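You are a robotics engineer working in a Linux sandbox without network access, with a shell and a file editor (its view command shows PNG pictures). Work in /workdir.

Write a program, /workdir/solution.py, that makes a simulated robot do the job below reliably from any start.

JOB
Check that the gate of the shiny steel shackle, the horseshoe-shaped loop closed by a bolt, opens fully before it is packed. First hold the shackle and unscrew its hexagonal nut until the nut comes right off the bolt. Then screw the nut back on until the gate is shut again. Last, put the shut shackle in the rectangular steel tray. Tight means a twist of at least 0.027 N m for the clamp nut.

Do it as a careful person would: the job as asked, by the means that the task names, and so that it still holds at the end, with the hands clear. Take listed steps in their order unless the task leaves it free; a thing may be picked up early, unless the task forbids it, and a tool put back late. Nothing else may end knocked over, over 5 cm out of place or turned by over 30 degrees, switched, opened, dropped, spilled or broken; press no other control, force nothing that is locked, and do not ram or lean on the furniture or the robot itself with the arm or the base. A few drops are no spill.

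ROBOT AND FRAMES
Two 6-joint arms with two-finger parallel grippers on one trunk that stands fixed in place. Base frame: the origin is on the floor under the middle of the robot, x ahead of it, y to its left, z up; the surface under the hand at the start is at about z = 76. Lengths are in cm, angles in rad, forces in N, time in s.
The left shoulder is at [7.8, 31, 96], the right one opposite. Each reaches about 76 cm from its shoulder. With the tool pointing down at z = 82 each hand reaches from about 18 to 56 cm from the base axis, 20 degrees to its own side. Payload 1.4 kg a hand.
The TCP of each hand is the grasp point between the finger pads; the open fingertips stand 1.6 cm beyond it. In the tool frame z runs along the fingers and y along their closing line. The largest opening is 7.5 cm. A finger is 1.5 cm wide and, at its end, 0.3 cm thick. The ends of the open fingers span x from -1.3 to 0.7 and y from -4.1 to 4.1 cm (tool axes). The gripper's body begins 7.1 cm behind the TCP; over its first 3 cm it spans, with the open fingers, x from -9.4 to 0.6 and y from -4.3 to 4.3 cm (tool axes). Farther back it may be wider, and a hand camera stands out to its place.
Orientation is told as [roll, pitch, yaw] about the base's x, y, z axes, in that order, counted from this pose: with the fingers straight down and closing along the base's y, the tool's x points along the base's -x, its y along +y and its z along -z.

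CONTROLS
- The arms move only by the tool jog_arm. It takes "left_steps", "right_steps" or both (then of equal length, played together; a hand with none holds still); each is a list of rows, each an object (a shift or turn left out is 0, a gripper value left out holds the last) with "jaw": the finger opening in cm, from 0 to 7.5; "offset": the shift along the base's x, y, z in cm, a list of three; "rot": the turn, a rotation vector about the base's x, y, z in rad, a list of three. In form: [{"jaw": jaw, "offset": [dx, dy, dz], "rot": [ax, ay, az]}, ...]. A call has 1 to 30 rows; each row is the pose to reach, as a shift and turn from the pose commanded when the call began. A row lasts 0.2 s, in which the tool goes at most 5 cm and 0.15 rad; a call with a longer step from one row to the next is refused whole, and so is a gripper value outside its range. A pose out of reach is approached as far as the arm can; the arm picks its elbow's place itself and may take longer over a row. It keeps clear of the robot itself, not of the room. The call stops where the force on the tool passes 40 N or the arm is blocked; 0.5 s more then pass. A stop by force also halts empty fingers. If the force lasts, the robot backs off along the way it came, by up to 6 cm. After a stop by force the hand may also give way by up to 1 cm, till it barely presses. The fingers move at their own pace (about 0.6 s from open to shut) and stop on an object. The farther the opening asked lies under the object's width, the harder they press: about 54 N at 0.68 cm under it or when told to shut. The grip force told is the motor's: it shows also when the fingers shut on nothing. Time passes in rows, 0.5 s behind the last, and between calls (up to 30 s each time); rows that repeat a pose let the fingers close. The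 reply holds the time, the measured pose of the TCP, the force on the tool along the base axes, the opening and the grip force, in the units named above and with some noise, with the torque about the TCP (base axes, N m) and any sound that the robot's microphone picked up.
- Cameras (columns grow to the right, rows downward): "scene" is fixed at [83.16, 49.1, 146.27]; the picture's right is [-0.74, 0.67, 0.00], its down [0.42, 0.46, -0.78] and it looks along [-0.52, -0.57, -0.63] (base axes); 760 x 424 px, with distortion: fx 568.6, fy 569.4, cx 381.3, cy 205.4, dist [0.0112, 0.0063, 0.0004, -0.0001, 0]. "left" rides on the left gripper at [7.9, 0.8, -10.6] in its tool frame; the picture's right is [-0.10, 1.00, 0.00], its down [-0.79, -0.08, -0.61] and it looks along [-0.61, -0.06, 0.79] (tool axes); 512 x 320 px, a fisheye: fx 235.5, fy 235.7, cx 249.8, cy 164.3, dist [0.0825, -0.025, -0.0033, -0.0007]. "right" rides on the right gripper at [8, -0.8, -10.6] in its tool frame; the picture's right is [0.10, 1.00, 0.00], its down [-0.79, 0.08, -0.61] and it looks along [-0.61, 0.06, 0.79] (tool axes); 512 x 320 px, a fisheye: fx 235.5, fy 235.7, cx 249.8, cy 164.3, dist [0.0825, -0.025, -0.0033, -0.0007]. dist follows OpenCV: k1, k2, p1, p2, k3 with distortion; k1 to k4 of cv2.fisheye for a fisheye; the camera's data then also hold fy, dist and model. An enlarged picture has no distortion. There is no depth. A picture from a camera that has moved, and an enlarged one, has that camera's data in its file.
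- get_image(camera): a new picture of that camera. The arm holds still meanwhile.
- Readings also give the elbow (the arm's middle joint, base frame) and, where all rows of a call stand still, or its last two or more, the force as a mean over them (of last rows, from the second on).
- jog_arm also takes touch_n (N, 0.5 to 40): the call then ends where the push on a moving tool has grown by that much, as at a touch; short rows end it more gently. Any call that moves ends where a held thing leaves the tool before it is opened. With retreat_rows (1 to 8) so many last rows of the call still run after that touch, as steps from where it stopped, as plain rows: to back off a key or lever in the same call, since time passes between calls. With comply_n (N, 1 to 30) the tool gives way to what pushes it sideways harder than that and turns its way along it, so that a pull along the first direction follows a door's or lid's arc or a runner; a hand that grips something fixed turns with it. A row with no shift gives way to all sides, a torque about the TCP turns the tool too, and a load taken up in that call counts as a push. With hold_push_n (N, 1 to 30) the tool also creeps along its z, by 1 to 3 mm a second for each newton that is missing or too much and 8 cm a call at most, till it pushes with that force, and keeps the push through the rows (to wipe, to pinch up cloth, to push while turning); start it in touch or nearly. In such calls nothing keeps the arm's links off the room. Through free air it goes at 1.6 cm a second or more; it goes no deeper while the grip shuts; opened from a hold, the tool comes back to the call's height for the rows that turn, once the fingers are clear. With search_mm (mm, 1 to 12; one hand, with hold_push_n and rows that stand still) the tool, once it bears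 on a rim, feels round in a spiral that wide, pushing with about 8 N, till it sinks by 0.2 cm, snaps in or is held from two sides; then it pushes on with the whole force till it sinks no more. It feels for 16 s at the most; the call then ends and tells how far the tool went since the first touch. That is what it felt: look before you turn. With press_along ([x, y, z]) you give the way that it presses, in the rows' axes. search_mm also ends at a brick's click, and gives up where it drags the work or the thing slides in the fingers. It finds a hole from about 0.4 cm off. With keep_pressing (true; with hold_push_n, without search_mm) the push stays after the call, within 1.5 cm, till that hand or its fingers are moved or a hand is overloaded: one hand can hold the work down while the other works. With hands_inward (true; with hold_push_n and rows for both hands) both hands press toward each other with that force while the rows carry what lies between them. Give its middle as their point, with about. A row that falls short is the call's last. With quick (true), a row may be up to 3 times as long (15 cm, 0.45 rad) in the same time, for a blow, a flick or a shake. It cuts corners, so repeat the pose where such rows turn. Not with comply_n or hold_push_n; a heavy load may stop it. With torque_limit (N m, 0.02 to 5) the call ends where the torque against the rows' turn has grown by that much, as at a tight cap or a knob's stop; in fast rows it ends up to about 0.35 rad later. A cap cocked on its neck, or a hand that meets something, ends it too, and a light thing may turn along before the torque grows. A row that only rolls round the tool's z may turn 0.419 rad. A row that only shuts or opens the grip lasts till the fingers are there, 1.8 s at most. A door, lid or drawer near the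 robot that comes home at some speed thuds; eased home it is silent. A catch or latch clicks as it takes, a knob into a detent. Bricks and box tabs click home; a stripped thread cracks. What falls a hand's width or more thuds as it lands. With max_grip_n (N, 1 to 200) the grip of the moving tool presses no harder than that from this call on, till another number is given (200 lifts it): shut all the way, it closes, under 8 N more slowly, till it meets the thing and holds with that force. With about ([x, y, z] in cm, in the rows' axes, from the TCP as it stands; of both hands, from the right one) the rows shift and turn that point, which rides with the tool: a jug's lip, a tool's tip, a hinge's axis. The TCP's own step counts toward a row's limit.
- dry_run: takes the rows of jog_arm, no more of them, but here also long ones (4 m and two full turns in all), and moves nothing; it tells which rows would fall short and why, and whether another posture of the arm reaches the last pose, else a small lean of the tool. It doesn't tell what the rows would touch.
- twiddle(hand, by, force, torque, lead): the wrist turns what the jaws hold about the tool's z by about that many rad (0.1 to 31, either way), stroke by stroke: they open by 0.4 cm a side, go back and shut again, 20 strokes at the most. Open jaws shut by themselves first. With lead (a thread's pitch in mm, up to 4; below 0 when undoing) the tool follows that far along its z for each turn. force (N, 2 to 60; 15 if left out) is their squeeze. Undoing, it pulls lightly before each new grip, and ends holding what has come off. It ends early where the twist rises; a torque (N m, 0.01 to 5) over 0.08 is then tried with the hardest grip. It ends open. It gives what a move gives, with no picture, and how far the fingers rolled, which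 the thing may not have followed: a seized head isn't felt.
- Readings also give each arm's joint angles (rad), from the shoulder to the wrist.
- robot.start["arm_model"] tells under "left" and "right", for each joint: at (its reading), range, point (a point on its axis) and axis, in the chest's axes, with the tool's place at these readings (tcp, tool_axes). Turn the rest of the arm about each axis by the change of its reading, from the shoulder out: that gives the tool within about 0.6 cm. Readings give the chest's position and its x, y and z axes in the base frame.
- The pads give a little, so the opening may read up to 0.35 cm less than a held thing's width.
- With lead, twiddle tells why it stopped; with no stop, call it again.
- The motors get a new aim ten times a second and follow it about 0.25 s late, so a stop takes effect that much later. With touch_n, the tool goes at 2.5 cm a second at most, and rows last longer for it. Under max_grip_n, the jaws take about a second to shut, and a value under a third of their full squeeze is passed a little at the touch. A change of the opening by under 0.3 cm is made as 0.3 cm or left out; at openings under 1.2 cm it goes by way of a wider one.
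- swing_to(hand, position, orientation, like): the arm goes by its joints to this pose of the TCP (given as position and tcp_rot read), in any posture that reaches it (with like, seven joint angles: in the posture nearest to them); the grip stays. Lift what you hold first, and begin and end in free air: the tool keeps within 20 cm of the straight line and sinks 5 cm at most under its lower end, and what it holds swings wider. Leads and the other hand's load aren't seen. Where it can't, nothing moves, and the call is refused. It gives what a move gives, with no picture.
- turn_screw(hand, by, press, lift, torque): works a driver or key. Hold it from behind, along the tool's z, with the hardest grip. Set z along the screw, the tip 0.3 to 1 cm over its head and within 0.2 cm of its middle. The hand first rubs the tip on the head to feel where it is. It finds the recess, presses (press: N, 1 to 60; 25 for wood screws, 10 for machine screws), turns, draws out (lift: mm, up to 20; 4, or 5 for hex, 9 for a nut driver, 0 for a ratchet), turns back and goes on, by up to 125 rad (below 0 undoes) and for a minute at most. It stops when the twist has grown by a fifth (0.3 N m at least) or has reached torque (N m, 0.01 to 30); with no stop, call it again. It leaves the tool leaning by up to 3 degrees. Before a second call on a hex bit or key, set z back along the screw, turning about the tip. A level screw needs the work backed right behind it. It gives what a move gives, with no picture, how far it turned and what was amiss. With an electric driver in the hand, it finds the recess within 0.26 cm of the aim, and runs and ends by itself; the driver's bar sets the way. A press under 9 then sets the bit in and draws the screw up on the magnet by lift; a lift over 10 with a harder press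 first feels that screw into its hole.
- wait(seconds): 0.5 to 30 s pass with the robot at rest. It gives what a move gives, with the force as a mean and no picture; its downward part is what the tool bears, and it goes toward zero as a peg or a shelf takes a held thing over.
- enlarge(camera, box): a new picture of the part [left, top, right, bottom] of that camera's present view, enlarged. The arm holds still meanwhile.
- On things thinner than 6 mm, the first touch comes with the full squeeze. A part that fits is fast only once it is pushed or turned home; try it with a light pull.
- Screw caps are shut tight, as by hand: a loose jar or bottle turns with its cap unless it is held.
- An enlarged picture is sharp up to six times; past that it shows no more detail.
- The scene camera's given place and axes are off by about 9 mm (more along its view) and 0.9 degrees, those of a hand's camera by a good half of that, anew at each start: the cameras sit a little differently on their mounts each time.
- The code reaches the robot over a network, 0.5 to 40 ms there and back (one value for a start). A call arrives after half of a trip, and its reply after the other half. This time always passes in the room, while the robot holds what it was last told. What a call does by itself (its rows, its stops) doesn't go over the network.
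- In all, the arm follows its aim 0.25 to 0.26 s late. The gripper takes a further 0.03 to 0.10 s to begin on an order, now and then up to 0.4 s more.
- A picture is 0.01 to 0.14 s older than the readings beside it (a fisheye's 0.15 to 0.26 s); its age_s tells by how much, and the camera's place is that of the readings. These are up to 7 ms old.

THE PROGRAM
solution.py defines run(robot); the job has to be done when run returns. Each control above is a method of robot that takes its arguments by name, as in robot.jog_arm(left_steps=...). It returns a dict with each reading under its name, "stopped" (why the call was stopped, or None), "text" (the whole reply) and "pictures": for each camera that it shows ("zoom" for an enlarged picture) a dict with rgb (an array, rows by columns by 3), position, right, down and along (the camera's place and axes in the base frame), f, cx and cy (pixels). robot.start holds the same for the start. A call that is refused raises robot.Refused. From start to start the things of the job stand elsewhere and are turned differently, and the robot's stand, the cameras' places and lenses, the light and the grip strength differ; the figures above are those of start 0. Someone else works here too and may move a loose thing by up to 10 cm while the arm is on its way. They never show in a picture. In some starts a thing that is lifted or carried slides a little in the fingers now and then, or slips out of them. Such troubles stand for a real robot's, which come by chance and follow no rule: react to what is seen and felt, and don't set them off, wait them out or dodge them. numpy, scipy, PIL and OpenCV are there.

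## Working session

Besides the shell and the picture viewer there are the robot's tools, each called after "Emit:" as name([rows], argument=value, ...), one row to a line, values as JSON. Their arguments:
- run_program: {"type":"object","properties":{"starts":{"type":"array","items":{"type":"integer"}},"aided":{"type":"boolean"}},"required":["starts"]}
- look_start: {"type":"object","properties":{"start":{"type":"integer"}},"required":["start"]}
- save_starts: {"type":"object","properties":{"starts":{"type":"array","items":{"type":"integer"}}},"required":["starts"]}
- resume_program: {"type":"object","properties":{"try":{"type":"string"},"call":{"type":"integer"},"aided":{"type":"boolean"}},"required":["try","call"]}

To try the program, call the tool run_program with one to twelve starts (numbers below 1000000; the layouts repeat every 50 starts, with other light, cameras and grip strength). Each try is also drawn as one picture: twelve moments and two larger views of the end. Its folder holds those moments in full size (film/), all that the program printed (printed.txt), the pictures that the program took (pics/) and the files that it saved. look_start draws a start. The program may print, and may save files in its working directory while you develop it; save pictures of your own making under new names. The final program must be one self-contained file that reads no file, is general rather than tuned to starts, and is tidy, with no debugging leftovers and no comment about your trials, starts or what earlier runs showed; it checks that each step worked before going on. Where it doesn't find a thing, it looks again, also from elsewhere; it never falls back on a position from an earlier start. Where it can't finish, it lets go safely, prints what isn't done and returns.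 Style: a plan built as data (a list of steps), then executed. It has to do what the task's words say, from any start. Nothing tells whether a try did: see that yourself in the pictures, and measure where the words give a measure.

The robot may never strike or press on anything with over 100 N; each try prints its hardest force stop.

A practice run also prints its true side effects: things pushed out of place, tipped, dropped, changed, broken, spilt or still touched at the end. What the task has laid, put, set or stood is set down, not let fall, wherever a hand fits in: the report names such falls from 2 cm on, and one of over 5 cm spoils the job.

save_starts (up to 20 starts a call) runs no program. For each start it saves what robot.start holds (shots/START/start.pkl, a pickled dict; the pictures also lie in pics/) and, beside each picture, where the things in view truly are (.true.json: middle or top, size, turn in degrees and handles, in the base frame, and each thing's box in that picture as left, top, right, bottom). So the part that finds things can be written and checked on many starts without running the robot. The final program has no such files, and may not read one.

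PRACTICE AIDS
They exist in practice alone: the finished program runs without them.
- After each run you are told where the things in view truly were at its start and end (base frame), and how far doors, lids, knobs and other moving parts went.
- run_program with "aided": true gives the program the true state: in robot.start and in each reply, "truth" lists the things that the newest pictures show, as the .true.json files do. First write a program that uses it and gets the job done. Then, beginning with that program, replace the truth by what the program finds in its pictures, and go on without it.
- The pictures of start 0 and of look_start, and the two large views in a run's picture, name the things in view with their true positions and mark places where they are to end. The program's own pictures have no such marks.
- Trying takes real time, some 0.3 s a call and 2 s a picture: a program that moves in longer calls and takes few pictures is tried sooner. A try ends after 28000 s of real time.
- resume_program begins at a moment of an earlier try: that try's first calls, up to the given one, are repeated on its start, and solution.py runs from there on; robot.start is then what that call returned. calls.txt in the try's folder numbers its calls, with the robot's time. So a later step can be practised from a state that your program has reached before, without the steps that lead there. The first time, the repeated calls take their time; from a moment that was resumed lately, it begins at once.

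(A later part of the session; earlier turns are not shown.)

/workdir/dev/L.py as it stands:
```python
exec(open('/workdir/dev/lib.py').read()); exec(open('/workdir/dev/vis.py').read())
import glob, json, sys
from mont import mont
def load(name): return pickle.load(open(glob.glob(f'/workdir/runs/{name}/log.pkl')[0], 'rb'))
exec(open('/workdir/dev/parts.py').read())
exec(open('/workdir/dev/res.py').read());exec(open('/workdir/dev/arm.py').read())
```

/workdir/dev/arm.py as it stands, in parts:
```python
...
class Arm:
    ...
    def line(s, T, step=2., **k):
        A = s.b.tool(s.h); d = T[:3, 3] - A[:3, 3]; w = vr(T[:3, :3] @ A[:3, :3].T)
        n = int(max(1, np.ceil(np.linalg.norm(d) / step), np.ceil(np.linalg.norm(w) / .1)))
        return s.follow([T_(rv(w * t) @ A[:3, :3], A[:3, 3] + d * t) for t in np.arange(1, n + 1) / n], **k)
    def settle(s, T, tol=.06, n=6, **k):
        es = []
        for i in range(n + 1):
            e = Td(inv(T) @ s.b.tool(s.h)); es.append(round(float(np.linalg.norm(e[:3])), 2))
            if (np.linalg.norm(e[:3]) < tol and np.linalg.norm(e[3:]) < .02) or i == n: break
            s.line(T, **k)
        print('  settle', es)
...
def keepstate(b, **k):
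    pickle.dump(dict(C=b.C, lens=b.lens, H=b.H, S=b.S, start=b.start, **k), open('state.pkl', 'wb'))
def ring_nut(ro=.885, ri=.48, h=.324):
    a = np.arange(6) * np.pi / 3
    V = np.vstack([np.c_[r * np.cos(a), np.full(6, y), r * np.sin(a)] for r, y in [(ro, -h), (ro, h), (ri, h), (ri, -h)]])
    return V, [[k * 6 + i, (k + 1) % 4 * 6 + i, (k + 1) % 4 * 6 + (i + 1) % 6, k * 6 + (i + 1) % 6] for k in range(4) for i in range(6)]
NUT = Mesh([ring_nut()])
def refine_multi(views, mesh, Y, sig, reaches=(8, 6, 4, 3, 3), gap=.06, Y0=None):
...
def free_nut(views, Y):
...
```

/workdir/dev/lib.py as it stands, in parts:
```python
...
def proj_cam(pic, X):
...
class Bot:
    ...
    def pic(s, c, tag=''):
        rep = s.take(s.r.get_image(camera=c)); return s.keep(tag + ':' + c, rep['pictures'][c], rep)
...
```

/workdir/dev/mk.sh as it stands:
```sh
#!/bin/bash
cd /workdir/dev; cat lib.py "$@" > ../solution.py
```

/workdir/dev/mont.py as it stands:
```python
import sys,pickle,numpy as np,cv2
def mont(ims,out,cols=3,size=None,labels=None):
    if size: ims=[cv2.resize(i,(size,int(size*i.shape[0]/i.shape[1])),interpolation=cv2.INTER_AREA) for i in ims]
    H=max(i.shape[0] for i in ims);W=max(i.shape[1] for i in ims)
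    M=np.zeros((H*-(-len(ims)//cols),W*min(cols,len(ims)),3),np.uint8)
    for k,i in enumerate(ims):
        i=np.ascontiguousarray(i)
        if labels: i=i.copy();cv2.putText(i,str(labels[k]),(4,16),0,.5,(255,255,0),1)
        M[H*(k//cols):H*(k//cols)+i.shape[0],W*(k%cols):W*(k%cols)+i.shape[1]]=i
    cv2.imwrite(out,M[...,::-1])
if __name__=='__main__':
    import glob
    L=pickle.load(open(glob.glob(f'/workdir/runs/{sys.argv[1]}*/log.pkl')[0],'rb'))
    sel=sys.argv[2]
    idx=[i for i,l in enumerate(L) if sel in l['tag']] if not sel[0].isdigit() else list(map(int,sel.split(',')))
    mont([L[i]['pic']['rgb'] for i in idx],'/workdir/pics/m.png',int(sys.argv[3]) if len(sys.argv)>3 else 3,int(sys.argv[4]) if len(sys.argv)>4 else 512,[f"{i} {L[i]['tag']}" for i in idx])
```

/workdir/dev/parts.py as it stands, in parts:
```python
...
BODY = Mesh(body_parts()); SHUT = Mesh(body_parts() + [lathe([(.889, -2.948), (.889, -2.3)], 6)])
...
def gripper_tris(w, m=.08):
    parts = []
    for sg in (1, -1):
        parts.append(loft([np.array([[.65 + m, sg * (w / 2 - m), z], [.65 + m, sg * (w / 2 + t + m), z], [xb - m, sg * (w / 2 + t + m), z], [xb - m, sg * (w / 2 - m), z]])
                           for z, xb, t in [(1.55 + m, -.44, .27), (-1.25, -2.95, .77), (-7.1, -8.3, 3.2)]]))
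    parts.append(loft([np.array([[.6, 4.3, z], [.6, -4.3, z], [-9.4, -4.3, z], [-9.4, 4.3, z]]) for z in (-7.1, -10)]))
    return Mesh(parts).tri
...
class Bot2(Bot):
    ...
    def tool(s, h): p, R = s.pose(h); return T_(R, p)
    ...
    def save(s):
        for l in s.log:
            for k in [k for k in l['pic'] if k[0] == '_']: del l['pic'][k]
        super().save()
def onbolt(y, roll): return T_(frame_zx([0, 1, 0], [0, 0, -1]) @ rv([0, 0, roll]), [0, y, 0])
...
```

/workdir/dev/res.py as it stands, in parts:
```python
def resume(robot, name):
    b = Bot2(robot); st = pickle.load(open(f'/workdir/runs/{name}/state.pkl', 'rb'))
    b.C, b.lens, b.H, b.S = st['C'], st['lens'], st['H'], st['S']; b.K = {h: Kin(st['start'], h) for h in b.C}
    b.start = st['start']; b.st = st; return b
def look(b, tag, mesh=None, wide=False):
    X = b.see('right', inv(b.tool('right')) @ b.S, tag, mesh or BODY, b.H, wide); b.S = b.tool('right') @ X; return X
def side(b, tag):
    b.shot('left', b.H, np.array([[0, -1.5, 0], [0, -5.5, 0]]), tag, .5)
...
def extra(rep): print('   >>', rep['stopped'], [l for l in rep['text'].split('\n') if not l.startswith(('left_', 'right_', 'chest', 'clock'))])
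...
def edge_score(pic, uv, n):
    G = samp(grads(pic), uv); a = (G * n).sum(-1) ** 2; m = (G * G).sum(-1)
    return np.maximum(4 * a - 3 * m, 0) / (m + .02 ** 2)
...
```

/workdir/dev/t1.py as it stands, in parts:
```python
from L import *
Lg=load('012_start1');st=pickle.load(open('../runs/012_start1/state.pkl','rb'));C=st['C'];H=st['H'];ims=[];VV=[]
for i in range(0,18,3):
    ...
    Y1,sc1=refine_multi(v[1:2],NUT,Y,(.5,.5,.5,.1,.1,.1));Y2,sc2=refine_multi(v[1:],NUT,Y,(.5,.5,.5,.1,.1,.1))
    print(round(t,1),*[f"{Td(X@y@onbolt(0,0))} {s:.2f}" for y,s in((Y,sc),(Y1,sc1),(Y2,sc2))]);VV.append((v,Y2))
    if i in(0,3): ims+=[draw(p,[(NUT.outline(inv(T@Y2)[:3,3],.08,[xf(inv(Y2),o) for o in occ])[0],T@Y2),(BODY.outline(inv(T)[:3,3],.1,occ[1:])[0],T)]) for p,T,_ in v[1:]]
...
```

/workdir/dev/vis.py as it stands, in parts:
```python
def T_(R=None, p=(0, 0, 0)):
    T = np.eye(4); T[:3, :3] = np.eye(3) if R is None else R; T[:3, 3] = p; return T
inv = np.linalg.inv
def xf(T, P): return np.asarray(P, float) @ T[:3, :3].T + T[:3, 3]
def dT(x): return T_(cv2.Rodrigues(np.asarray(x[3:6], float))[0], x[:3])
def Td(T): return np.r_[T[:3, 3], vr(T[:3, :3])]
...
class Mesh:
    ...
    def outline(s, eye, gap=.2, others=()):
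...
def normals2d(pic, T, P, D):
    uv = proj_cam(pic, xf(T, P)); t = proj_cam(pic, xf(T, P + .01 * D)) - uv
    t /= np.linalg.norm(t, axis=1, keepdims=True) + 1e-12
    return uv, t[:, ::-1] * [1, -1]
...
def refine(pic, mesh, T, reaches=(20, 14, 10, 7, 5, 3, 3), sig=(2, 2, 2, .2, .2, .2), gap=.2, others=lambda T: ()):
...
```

View /workdir/pics/m.png

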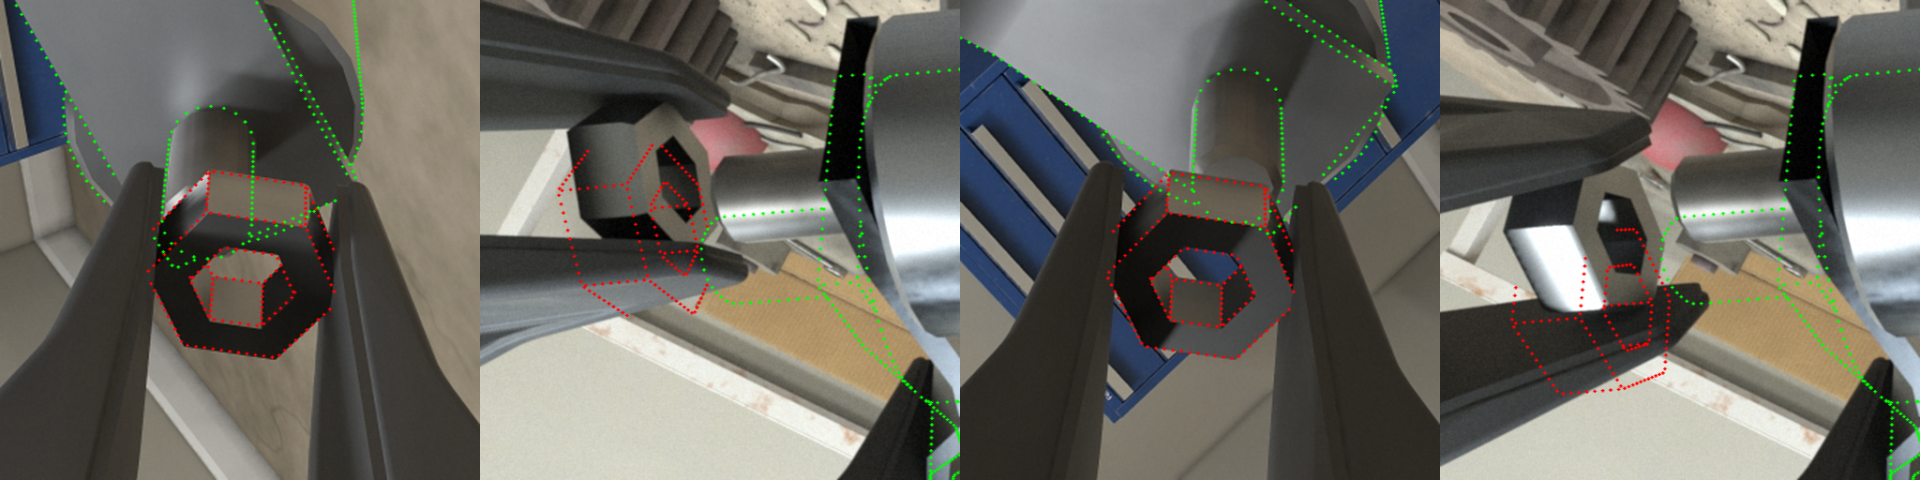

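```bash
cd /workdir/dev; cat > t2.py <<'E'
from L import *
st=pickle.load(open('../runs/012_start1/state.pkl','rb'));C=st['C'];H=st['H']
piv=lambda a:T_(None,[5.19,0,0])@dT([0,0,0,0,a,0])@T_(None,[-5.19,0,0])
def fitH(pic):
    T=inv(C['left'])@H;P,D,_,_=BODY.outline(inv(T)[:3,3],.1);n=normals2d(pic,T,P,D)[1];A=np.arange(-.2,.2,.002)
    a=A[np.argmax([edge_score(pic,proj_cam(pic,xf(T@piv(a),P))[None],n).mean() for a in A])]
    return a,refine(pic,BODY,T@piv(a),(8,6,4,3,3),(.05,.05,.05,.005,.02,.005),.08)[0]
for r in('007','008','011'): print(r,[round(fitH(l['pic'])[0],3).item() for l in load(r+'_start1') if l['tag'].endswith('left')])
Lg=load('012_start1');VV=[]
for i in range(0,18,3):
    X=Lg[i]['X'];occ=[BODY.tri,xf(inv(X),gripper_tris(1.7,0))]
    v=[(Lg[i]['pic'],inv(C['right'])@X,occ),(Lg[i+1]['pic'],inv(C['right'])@X,occ),(Lg[i+2]['pic'],fitH(Lg[i+2]['pic'])[1],occ)]
    Y,sc=free_nut([v[0],v[2]],inv(X)@T_(None,[0,0,.7])@inv(onbolt(0,0)))
    Y1,sc1=refine_multi(v[1:2],NUT,Y,(.5,.5,.5,.1,.1,.1));Y2,sc2=refine_multi(v[1:],NUT,Y,(.5,.5,.5,.1,.1,.1))
    print(*[f"{Td(X@y@onbolt(0,0))} {s:.2f}" for y,s in((Y,sc),(Y1,sc1),(Y2,sc2))]);VV.append((v,Y2))
a=[.885,.48,.324]
for rep in range(2):
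  for k in range(3):
    xs=a[k]+np.arange(-2,3)*.008;s=[]
    for x in xs:
        a[k]=x;s.append(np.mean([refine_multi(v[1:],Mesh([ring_nut(*a)]),Y,(.5,.5,.5,.1,.1,.1),(4,3,3))[1] for v,Y in VV]))
    a[k]=xs[np.argmax(s)]
print(a,max(s))
for v,Y in VV[:3]: print([Td(C['right']@v[0][1]@refine_multi(u,Mesh([ring_nut(*a)]),Y,(.5,.5,.5,.1,.1,.1))[0]@onbolt(0,0)) for u in(v[1:],v[1:2],v[:1])])
E
python3 t2.py
```

```text
007 [-0.002, -0.002, -0.014, -0.034, -0.048]
008 [0.002, -0.018, -0.036, -0.038, -0.066, -0.102, -0.116, -0.14]
011 [-0.14, -0.148, -0.14, -0.142, -0.144, -0.144, -0.148, -0.152]
[ 0.121 -0.016  0.753  0.003  0.033  0.083] 0.53 [0.144 0.006 0.691 0.002 0.051 0.071] 0.58 [0.108 0.007 0.746 0.002 0.04  0.069] 0.44
[ 0.102  0.027  0.778 -0.001  0.018  0.054] 0.55 [0.125 0.007 0.714 0.001 0.05  0.071] 0.60 [ 0.084  0.015  0.775 -0.01   0.038  0.075] 0.46
[ 0.108  0.007  0.762 -0.002  0.061  0.063] 0.60 [0.126 0.01  0.713 0.01  0.05  0.078] 0.57 [0.099 0.011 0.766 0.001 0.061 0.072] 0.43
[-0.025  0.012  0.938  0.001  0.032  0.09 ] 0.43 [0.138 0.01  0.697 0.005 0.051 0.082] 0.59 [-0.022  0.026  0.932 -0.     0.038  0.096] 0.37
[-0.067  0.019  1.001  0.01   0.036  0.095] 0.47 [0.133 0.01  0.704 0.005 0.051 0.08 ] 0.61 [-0.085  0.017  0.998  0.013  0.021  0.067] 0.40
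[ 0.074 -0.022  0.79   0.025  0.024  0.096] 0.49 [0.129 0.008 0.709 0.003 0.05  0.074] 0.59 [0.065 0.002 0.794 0.047 0.035 0.079] 0.39
[np.float64(0.877), np.float64(0.488), np.float64(0.34800000000000003)] 0.49011557130198447
[array([0.129, 0.002, 0.725, 0.012, 0.032, 0.068]), array([-0.01 ,  0.016,  0.919,  0.005,  0.021,  0.066]), array([-0.   ,  0.014,  0.921,  0.004,  0.025,  0.069])]
[array([ 0.106,  0.023,  0.749, -0.007,  0.021,  0.079]), array([-0.022,  0.017,  0.934,  0.002,  0.02 ,  0.069]), array([-0.029,  0.016,  0.961, -0.009,  0.025,  0.081])]
[array([0.095, 0.014, 0.774, 0.004, 0.033, 0.086]), array([-0.003,  0.014,  0.906,  0.007,  0.021,  0.066]), array([0.02 , 0.008, 0.889, 0.003, 0.025, 0.074])]
```

```bash
cd /workdir/dev; sed -i 's/ro=.885, ri=.48, h=.324/ro=.866, ri=.481, h=.345/' arm.py; cat > e10.py <<'E'
def run(robot):
    b = resume(robot, '012_start1'); a = Arm(b, 'right'); a.cmd, a.bias = b.st['cmd'], b.st['bias']
    N = dT([.11, .012, .75, 0, .03, 0]); roll = -.6
    try:
        for off in [(0, 0), (.15, 0), (0, .15), (-.25, 0), (0, -.25), (.35, 0), (0, .4), (0, 0)]:
            tg = lambda y: b.S @ T_(None, [off[0], 0, off[1]]) @ onbolt(y, roll) @ inv(N)
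            for it in range(2):
                a.settle(tg(-4.45), n=4); X = look(b, 'gap')
            p0 = (inv(X) @ N)[:3, 3]; L0 = b.tool('left')
            if off == (0, 0): keepstate(b, cmd=a.cmd, bias=a.bias); b.pic('scene')
            a.line(tg(-3.9), step=.15, free=False); p1 = (inv(look(b, 'mid')) @ N)[:3, 3]
            rep = a.line(tg(-3.1), step=.15, free=False); S = b.S; p2 = (inv(look(b, 'push')) @ N)[:3, 3]; side(b, 'push'); b.S = S
            print('INS', off, p0, p1, p2, 'left', Td(inv(L0) @ b.tool('left'))[:3], b.last['right_contact_force']); extra(rep)
            a.line(tg(-4.6), step=.4, free=False)
    finally:
        b.save()
E
./mk.sh vis.py parts.py res.py arm.py e10.py
```

```text
(no output)
```

Emit:
resume_program(try="012_start1", call=285, aided=true)

```text
start 1: the program ran to its end; ended at 392 s after 121 calls; force stops 0; side effects: gate clamp is still touched; gate clamp/cap is still touched; picture: runs/013_start1/film.png
truly, at the start (base frame, cm): gate clamp middle [57.1, 9.6, 77.4], turned 0.0 degrees; steel tray middle [41.8, -7.4, 78.0], turned -66.0 degrees; clamp nut middle [53.8, 7.5, 77.6], turned 0.0 degrees; rusty plate middle [46.9, -37.3, 76.1], turned -135.0 degrees; scrap plate middle [53.3, -30.9, 76.1], turned -135.0 degrees; angle iron middle [59.4, -25.3, 77.7], turned 126.0 degrees; stone chip middle [63.0, -23.3, 76.8], turned -104.0 degrees; stone chip middle [64.6, -19.9, 76.7], turned -78.0 degrees
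truly, at the end (base frame, cm): gate clamp middle [50.6, 0.9, 94.4], turned -28.0 degrees; steel tray middle [41.8, -7.4, 78.0], turned -66.0 degrees; clamp nut middle [46.1, 0.3, 94.9], turned 88.0 degrees; stone chip middle [75.5, -10.7, 76.4], turned 155.0 degrees; angle iron middle [59.4, -25.3, 77.7], turned 126.0 degrees; scrap plate middle [53.3, -30.9, 76.1], turned -135.0 degrees; stone chip middle [87.2, 7.1, 76.3], turned 24.0 degrees; rusty plate middle [46.9, -37.3, 76.1], turned -135.0 degrees; sheet offcut middle [88.7, 10.6, 76.1], turned -135.0 degrees; stone chip middle [89.7, 6.2, 76.4], turned -77.0 degrees
004 -3.85  -0.515 -0.007  0.002 -0.592] d [ 0.038  0.781  0.183  0.021 -0.007  0.004]
INS (0, -0.25) [ 0.255 -4.451 -0.595] [ 0.035 -4.102 -0.608] [ 0.057 -4.1   -0.613] left [-0.179  0.613 -0.171] [-4.8, -4.0, -0.1]
   >> None ["right joints allow a turn about the tool's z of: [3.142, -0.873]"]
  settle [0.49, 0.24, 0.08, 0.16, 0.2]
see gap right 0.78 pose [ 0.028 -4.605 -0.131 -0.023  0.007 -0.595] d [ 0.255  0.412  0.082  0.01  -0.004 -0.004]
  settle [0.53, 0.04]
see gap right 0.77 pose [ 0.299 -4.204  0.157 -0.01   0.025 -0.598] d [ 0.012  0.029 -0.062 -0.001 -0.002  0.003]
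see mid right 0.76 pose [ 0.291 -3.812  0.092 -0.02   0.023 -0.595] d [-0.031  0.057 -0.015  0.003 -0.001 -0.001]
see push right 0.75 pose [ 0.309 -3.815  0.085 -0.015  0.004 -0.584] d [ 0.038  0.744  0.211  0.022 -0.013  0.007]
INS (0.35, 0) [ 0.354 -4.451  0.053] [ 0.348 -4.058 -0.011] [ 0.364 -4.064 -0.014] left [-0.323  0.675 -0.136] [-5.3, -4.9, 3.4]
   >> None ["right joints allow a turn about the tool's z of: [3.142, -0.873]"]
  settle [0.59, 0.23, 0.21, 0.26, 0.05]
see gap right 0.78 pose [-0.085 -4.257  0.396 -0.017  0.026 -0.592] d [ 0.031  0.066  0.143 -0.    -0.005 -0.005]
  settle [0.12, 0.14, 0.06, 0.08, 0.05]
see gap right 0.78 pose [-0.074 -4.218  0.461 -0.011  0.022 -0.599] d [-0.05  -0.013  0.024  0.001 -0.003  0.006]
see mid right 0.76 pose [-0.064 -3.809  0.578 -0.019  0.022 -0.597] d [ 0.008  0.013 -0.07  -0.001  0.001 -0.   ]
see push right 0.78 pose [-0.014 -3.774  0.583 -0.01   0.003 -0.591] d [ 0.061  0.605  0.115  0.019 -0.008  0.007]
INS (0, 0.4) [-0.019 -4.466  0.358] [-0.007 -4.056  0.475] [ 0.04  -4.023  0.484] left [-0.179  0.477 -0.133] [-5.4, -4.7, 1.4]
   >> None ["right joints allow a turn about the tool's z of: [3.142, -0.873]"]
  settle [0.77, 0.43, 0.22, 0.28, 0.23]
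see gap right 0.79 pose [-0.258 -4.102 -0.135 -0.027  0.02  -0.595] d [ 0.108 -0.036  0.05  -0.    -0.006 -0.008]
  settle [0.32, 0.06, 0.04]
see gap right 0.79 pose [ 0.027 -4.186  0.132 -0.012  0.026 -0.601] d [-0.08   0.007  0.008  0.001  0.002  0.003]
see mid right 0.79 pose [-0.088 -3.768  0.125 -0.017  0.025 -0.602] d [-0.052  0.06  -0.119 -0.001  0.     0.002]
see push right 0.77 pose [-0.064 -3.257  0.102 -0.016  0.021 -0.6  ] d [ 0.063  0.225  0.106  0.005 -0.005  0.003]
INS (0, 0) [ 0.082 -4.433  0.028] [-0.032 -4.015  0.022] [-0.008 -3.504 -0.001] left [-0.107  0.218 -0.104] [-4.8, -4.3, 0.3]
   >> None ["right joints allow a turn about the tool's z of: [3.142, -0.873]"]
```

```bash
cd /workdir/dev; grep INS ../runs/013_start1/printed.txt; grep get_image ../runs/013_start1/calls.txt | tail -1
```

```text
INS (0, 0) [-0.026 -4.434  0.06 ] [ 0.025 -3.921 -0.021] [-0.012 -3.505 -0.003] left [-0.106  0.21  -0.059] [-6.0, -6.1, -0.4]
INS (0.15, 0) [ 0.273 -4.946 -0.2  ] [ 0.35  -4.076  0.065] [ 0.376 -4.074  0.036] left [-0.163  0.556 -0.104] [-3.7, -3.6, 0.0]
INS (0, 0.15) [-0.02  -4.378  0.298] [-0.045 -4.038  0.085] [-0.011 -3.506 -0.003] left [-0.119  0.301 -0.097] [-4.8, -3.3, -0.2]
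INS (-0.25, 0) [-0.302 -4.666 -0.289] [-0.01  -4.223  0.525] [-0.085 -4.042  0.59 ] left [-0.149  0.509 -0.09 ] [-3.8, -3.5, 0.6]
INS (0, -0.25) [ 0.255 -4.451 -0.595] [ 0.035 -4.102 -0.608] [ 0.057 -4.1   -0.613] left [-0.179  0.613 -0.171] [-4.8, -4.0, -0.1]
INS (0.35, 0) [ 0.354 -4.451  0.053] [ 0.348 -4.058 -0.011] [ 0.364 -4.064 -0.014] left [-0.323  0.675 -0.136] [-5.3, -4.9, 3.4]
INS (0, 0.4) [-0.019 -4.466  0.358] [-0.007 -4.056  0.475] [ 0.04  -4.023  0.484] left [-0.179  0.477 -0.133] [-5.4, -4.7, 1.4]
INS (0, 0) [ 0.082 -4.433  0.028] [-0.032 -4.015  0.022] [-0.008 -3.504 -0.001] left [-0.107  0.218 -0.104] [-4.8, -4.3, 0.3]
400 386.8 s get_image
```

```bash
cd /workdir; ls; ls dev; ls runs 2>/dev/null; cat dev/mk.sh; cat dev/lib.py
```

```text
dev
pics
runs
shots
solution.py
start0
tab.py
L.py
arm.py
ba.py
cfg.py
e1.py
e10.py
e2.py
e3.py
e4.py
e5.py
e6.py
e7.py
e8.py
e9.py
fba.py
fba2.py
fba3.py
finger.npy
finger2.npy
fr.py
lib.py
mk.sh
mont.py
ov.py
parts.py
rect.py
res.py
shape.npy
t1.py
t2.py
views.pkl
vis.py
002_start1
003_start1
004_start0
004_start14
004_start15
004_start18
004_start2
004_start7
005_start1
006_start1
007_start1
008_start1
009_start0
009_start1
009_start2
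010_start1
010_start14
011_start1
012_start1
013_start1
#!/bin/bash
cd /workdir/dev; cat lib.py "$@" > ../solution.py
import pickle, time
import numpy as np, cv2
from scipy.spatial.transform import Rotation as Rot
from scipy.optimize import least_squares
np.set_printoptions(precision=3, suppress=True, linewidth=160)
R0 = np.diag([-1., 1., -1.])
def rv(v): return Rot.from_rotvec(np.asarray(v, float)).as_matrix()
def vr(R): return Rot.from_matrix(R).as_rotvec()
def rpy2R(r): return Rot.from_euler('xyz', r).as_matrix() @ R0
def R2rpy(R): return Rot.from_matrix(R @ R0).as_euler('xyz')
def unit(v): v = np.asarray(v, float); return v / np.linalg.norm(v)
def frame_zx(z, x):
    z = unit(z); x = unit(np.asarray(x, float) - z * np.dot(x, z)); return np.column_stack([x, np.cross(z, x), z])
J = [0, 1, 3, 4, 5, 6]
class Kin:
    def __init__(s, start, hand):
        m = start['arm_model'][hand]; c = np.array(start['chest position'])
        s.at = np.array(m['at'])[J]; s.rng = np.array(m['range'])[J]
        s.pt = np.array(m['point'])[J] + c; s.ax = np.array([unit(a) for a in np.array(m['axis'])[J]])
        s.tcp = np.array(m['tcp']) + c; s.R = Rot.from_matrix(np.array(m['tool_axes']).T).as_matrix()
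    def fk(s, q, jac=False):
        R = np.eye(3); t = np.zeros(3); A = []; P = []
        for i in range(6):
            A.append(R @ s.ax[i]); P.append(R @ s.pt[i] + t)
            Ri = cv2.Rodrigues(s.ax[i] * (q[i] - s.at[i]))[0]
            t = t + R @ (s.pt[i] - Ri @ s.pt[i]); R = R @ Ri
        p = R @ s.tcp + t
        if jac:
            A = np.array(A); P = np.array(P)
            return p, R @ s.R, np.vstack([np.cross(A, p - P).T, A.T]), P
        return p, R @ s.R
    def ik(s, p, R, q0=None):
        seeds = [q0] if q0 is not None else []
        az = np.arctan2(p[1] - s.pt[0][1], p[0] - s.pt[0][0]) * s.ax[0][2]
        seeds += [np.array([az, .6, 1.4, .5, 1.57, 0])]
        best = None
        for q in seeds:
            q = np.array(q, float)
            for it in range(60):
                pp, RR, Jm, _ = s.fk(q, True)
                e = np.r_[p - pp, 20 * cv2.Rodrigues(R @ RR.T)[0].ravel()]; Jm[3:] *= 20
                if np.linalg.norm(e) < 1e-2: break
                d = np.linalg.solve(Jm.T @ Jm + .5 * np.eye(6), Jm.T @ e)
                q = np.clip(q + d * min(1, .4 / np.abs(d).max()), s.rng[:, 0], s.rng[:, 1])
            if best is None or np.linalg.norm(e) < best[1]: best = (q, np.linalg.norm(e))
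            if best[1] < .05: break
        return best
    def margin(s, q): return np.minimum(q - s.rng[:, 0], s.rng[:, 1] - q)
def camR(pic): return np.column_stack([pic['right'], pic['down'], pic['along']])
def project(pic, P):
    X = (np.asarray(P, float) - pic['position']) @ camR(pic)
    return proj_cam(pic, X)
def proj_cam(pic, X):
    d = pic.get('dist'); m = pic.get('model')
    if m == 'fisheye':
        r = np.hypot(X[..., 0], X[..., 1]) + 1e-12; th = np.arctan2(r, X[..., 2]); t2 = th * th
        k = th * (1 + t2 * (d[0] + t2 * (d[1] + t2 * (d[2] + t2 * d[3])))) / r
        x, y = X[..., 0] * k, X[..., 1] * k
    else:
        x, y = X[..., 0] / X[..., 2], X[..., 1] / X[..., 2]
        if d is not None:
            r2 = x * x + y * y; k = 1 + r2 * (d[0] + r2 * (d[1] + r2 * d[4]))
            x, y = x * k + 2 * d[2] * x * y + d[3] * (r2 + 2 * x * x), y * k + d[2] * (r2 + 2 * y * y) + 2 * d[3] * x * y
    return np.stack([pic['f'] * x + pic['cx'], pic.get('fy', pic['f']) * y + pic['cy']], -1)
def rays_cam(pic, uv):
    uv = np.asarray(uv, float).reshape(-1, 1, 2)
    K = np.array([[pic['f'], 0, pic['cx']], [0, pic.get('fy', pic['f']), pic['cy']], [0, 0, 1]])
    if pic.get('model') == 'fisheye': n = cv2.fisheye.undistortPoints(uv, K, np.asarray(pic['dist'], float))
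    else: n = cv2.undistortPoints(uv, K, np.asarray(pic.get('dist', np.zeros(5)), float))
    n = np.c_[n.reshape(-1, 2), np.ones(len(n))]
    return n / np.linalg.norm(n, axis=1, keepdims=True)
def rays(pic, uv): return rays_cam(pic, uv) @ camR(pic).T
class Bot:
    def __init__(s, robot, model=None):
        s.r = robot; s.last = robot.start; s.log = []; s.truth = {}
        s.take(robot.start)
    def take(s, rep):
        if 'left_position' in rep: s.last = rep
        t = rep.get('truth')
        if t:
            for x in (t['things'] if isinstance(t, dict) else t): s.truth[x['name']] = x
        return rep
    def pose(s, h): return np.array(s.last[h + '_position']), rpy2R(s.last[h + '_tcp_rot'])
    def q(s, h): return np.array(s.last[h + '_joint angles'])[J]
    def jog(s, h, rows, **k): return s.take(s.r.jog_arm(**{h + '_steps': rows}, **k))
    def rel(s, h, d=(0, 0, 0), w=(0, 0, 0), jaw=None, step=2.5, astep=.12, hold=0, **k):
        d = np.asarray(d, float); w = np.asarray(w, float)
        n = int(max(1, np.ceil(np.linalg.norm(d) / step), np.ceil(np.linalg.norm(w) / astep)))
        parts = int(np.ceil(n / (30 - hold))); n = int(np.ceil(n / parts))
        for _ in range(parts):
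            rows = [dict(offset=(d / parts * (i + 1) / n).tolist(), rot=(w / parts * (i + 1) / n).tolist()) for i in range(n)]
            if jaw is not None:
                for r in rows: r['jaw'] = jaw
            rep = s.jog(h, rows + [rows[-1]] * hold, **k)
            if rep['stopped']: print('  STOP', h, rep['stopped']); break
        return rep
    def goto(s, h, p, R, fix=1, **k):
        for i in range(1 + fix):
            p0, Rn = s.pose(h)
            rep = s.rel(h, p - p0, vr(R @ Rn.T), **k)
            if rep['stopped']: break
        return rep
    def jaw(s, h, w, **k): return s.jog(h, [dict(jaw=w)], **k)
    def swing(s, h, p, R, like=None):
        k = {} if like is None else dict(like=np.insert(like, 2, 0).tolist())
        return s.take(s.r.swing_to(hand=h, position=list(map(float, p)), orientation=R2rpy(R).tolist(), **k))
    def keep(s, tag, pic, rep):
        s.log.append(dict(tag=tag, pic=pic, rd={k: v for k, v in s.last.items() if k != 'pictures'}, truth=dict(s.truth))); return pic
    def pic(s, c, tag=''):
        rep = s.take(s.r.get_image(camera=c)); return s.keep(tag + ':' + c, rep['pictures'][c], rep)
    def zoom(s, c, box, tag=''):
        rep = s.take(s.r.enlarge(camera=c, box=[int(round(b)) for b in box])); return s.keep(tag + ':z' + c, rep['pictures']['zoom'], rep)
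    def zoom_at(s, c, pic, P, half, tag=''):
        u, v = project(pic, P); H, W = pic['rgb'].shape[:2]
        u = np.clip(u, half, W - half); v = np.clip(v, half, H - half)
        return s.zoom(c, [u - half, v - half, u + half, v + half], tag)
    def show(s, tag, hs=('left', 'right')):
        for h in hs:
            l = s.last
            print(f"{tag} t={l['clock']} {h[0]} p={l[h+'_position']} r={l[h+'_tcp_rot']} F={l[h+'_contact_force']} M={l[h+'_moment']} w={l[h+'_grip_width']} g={l[h+'_grasp_force']}")
    def save(s): pickle.dump(s.log, open('log.pkl', 'wb'))
```

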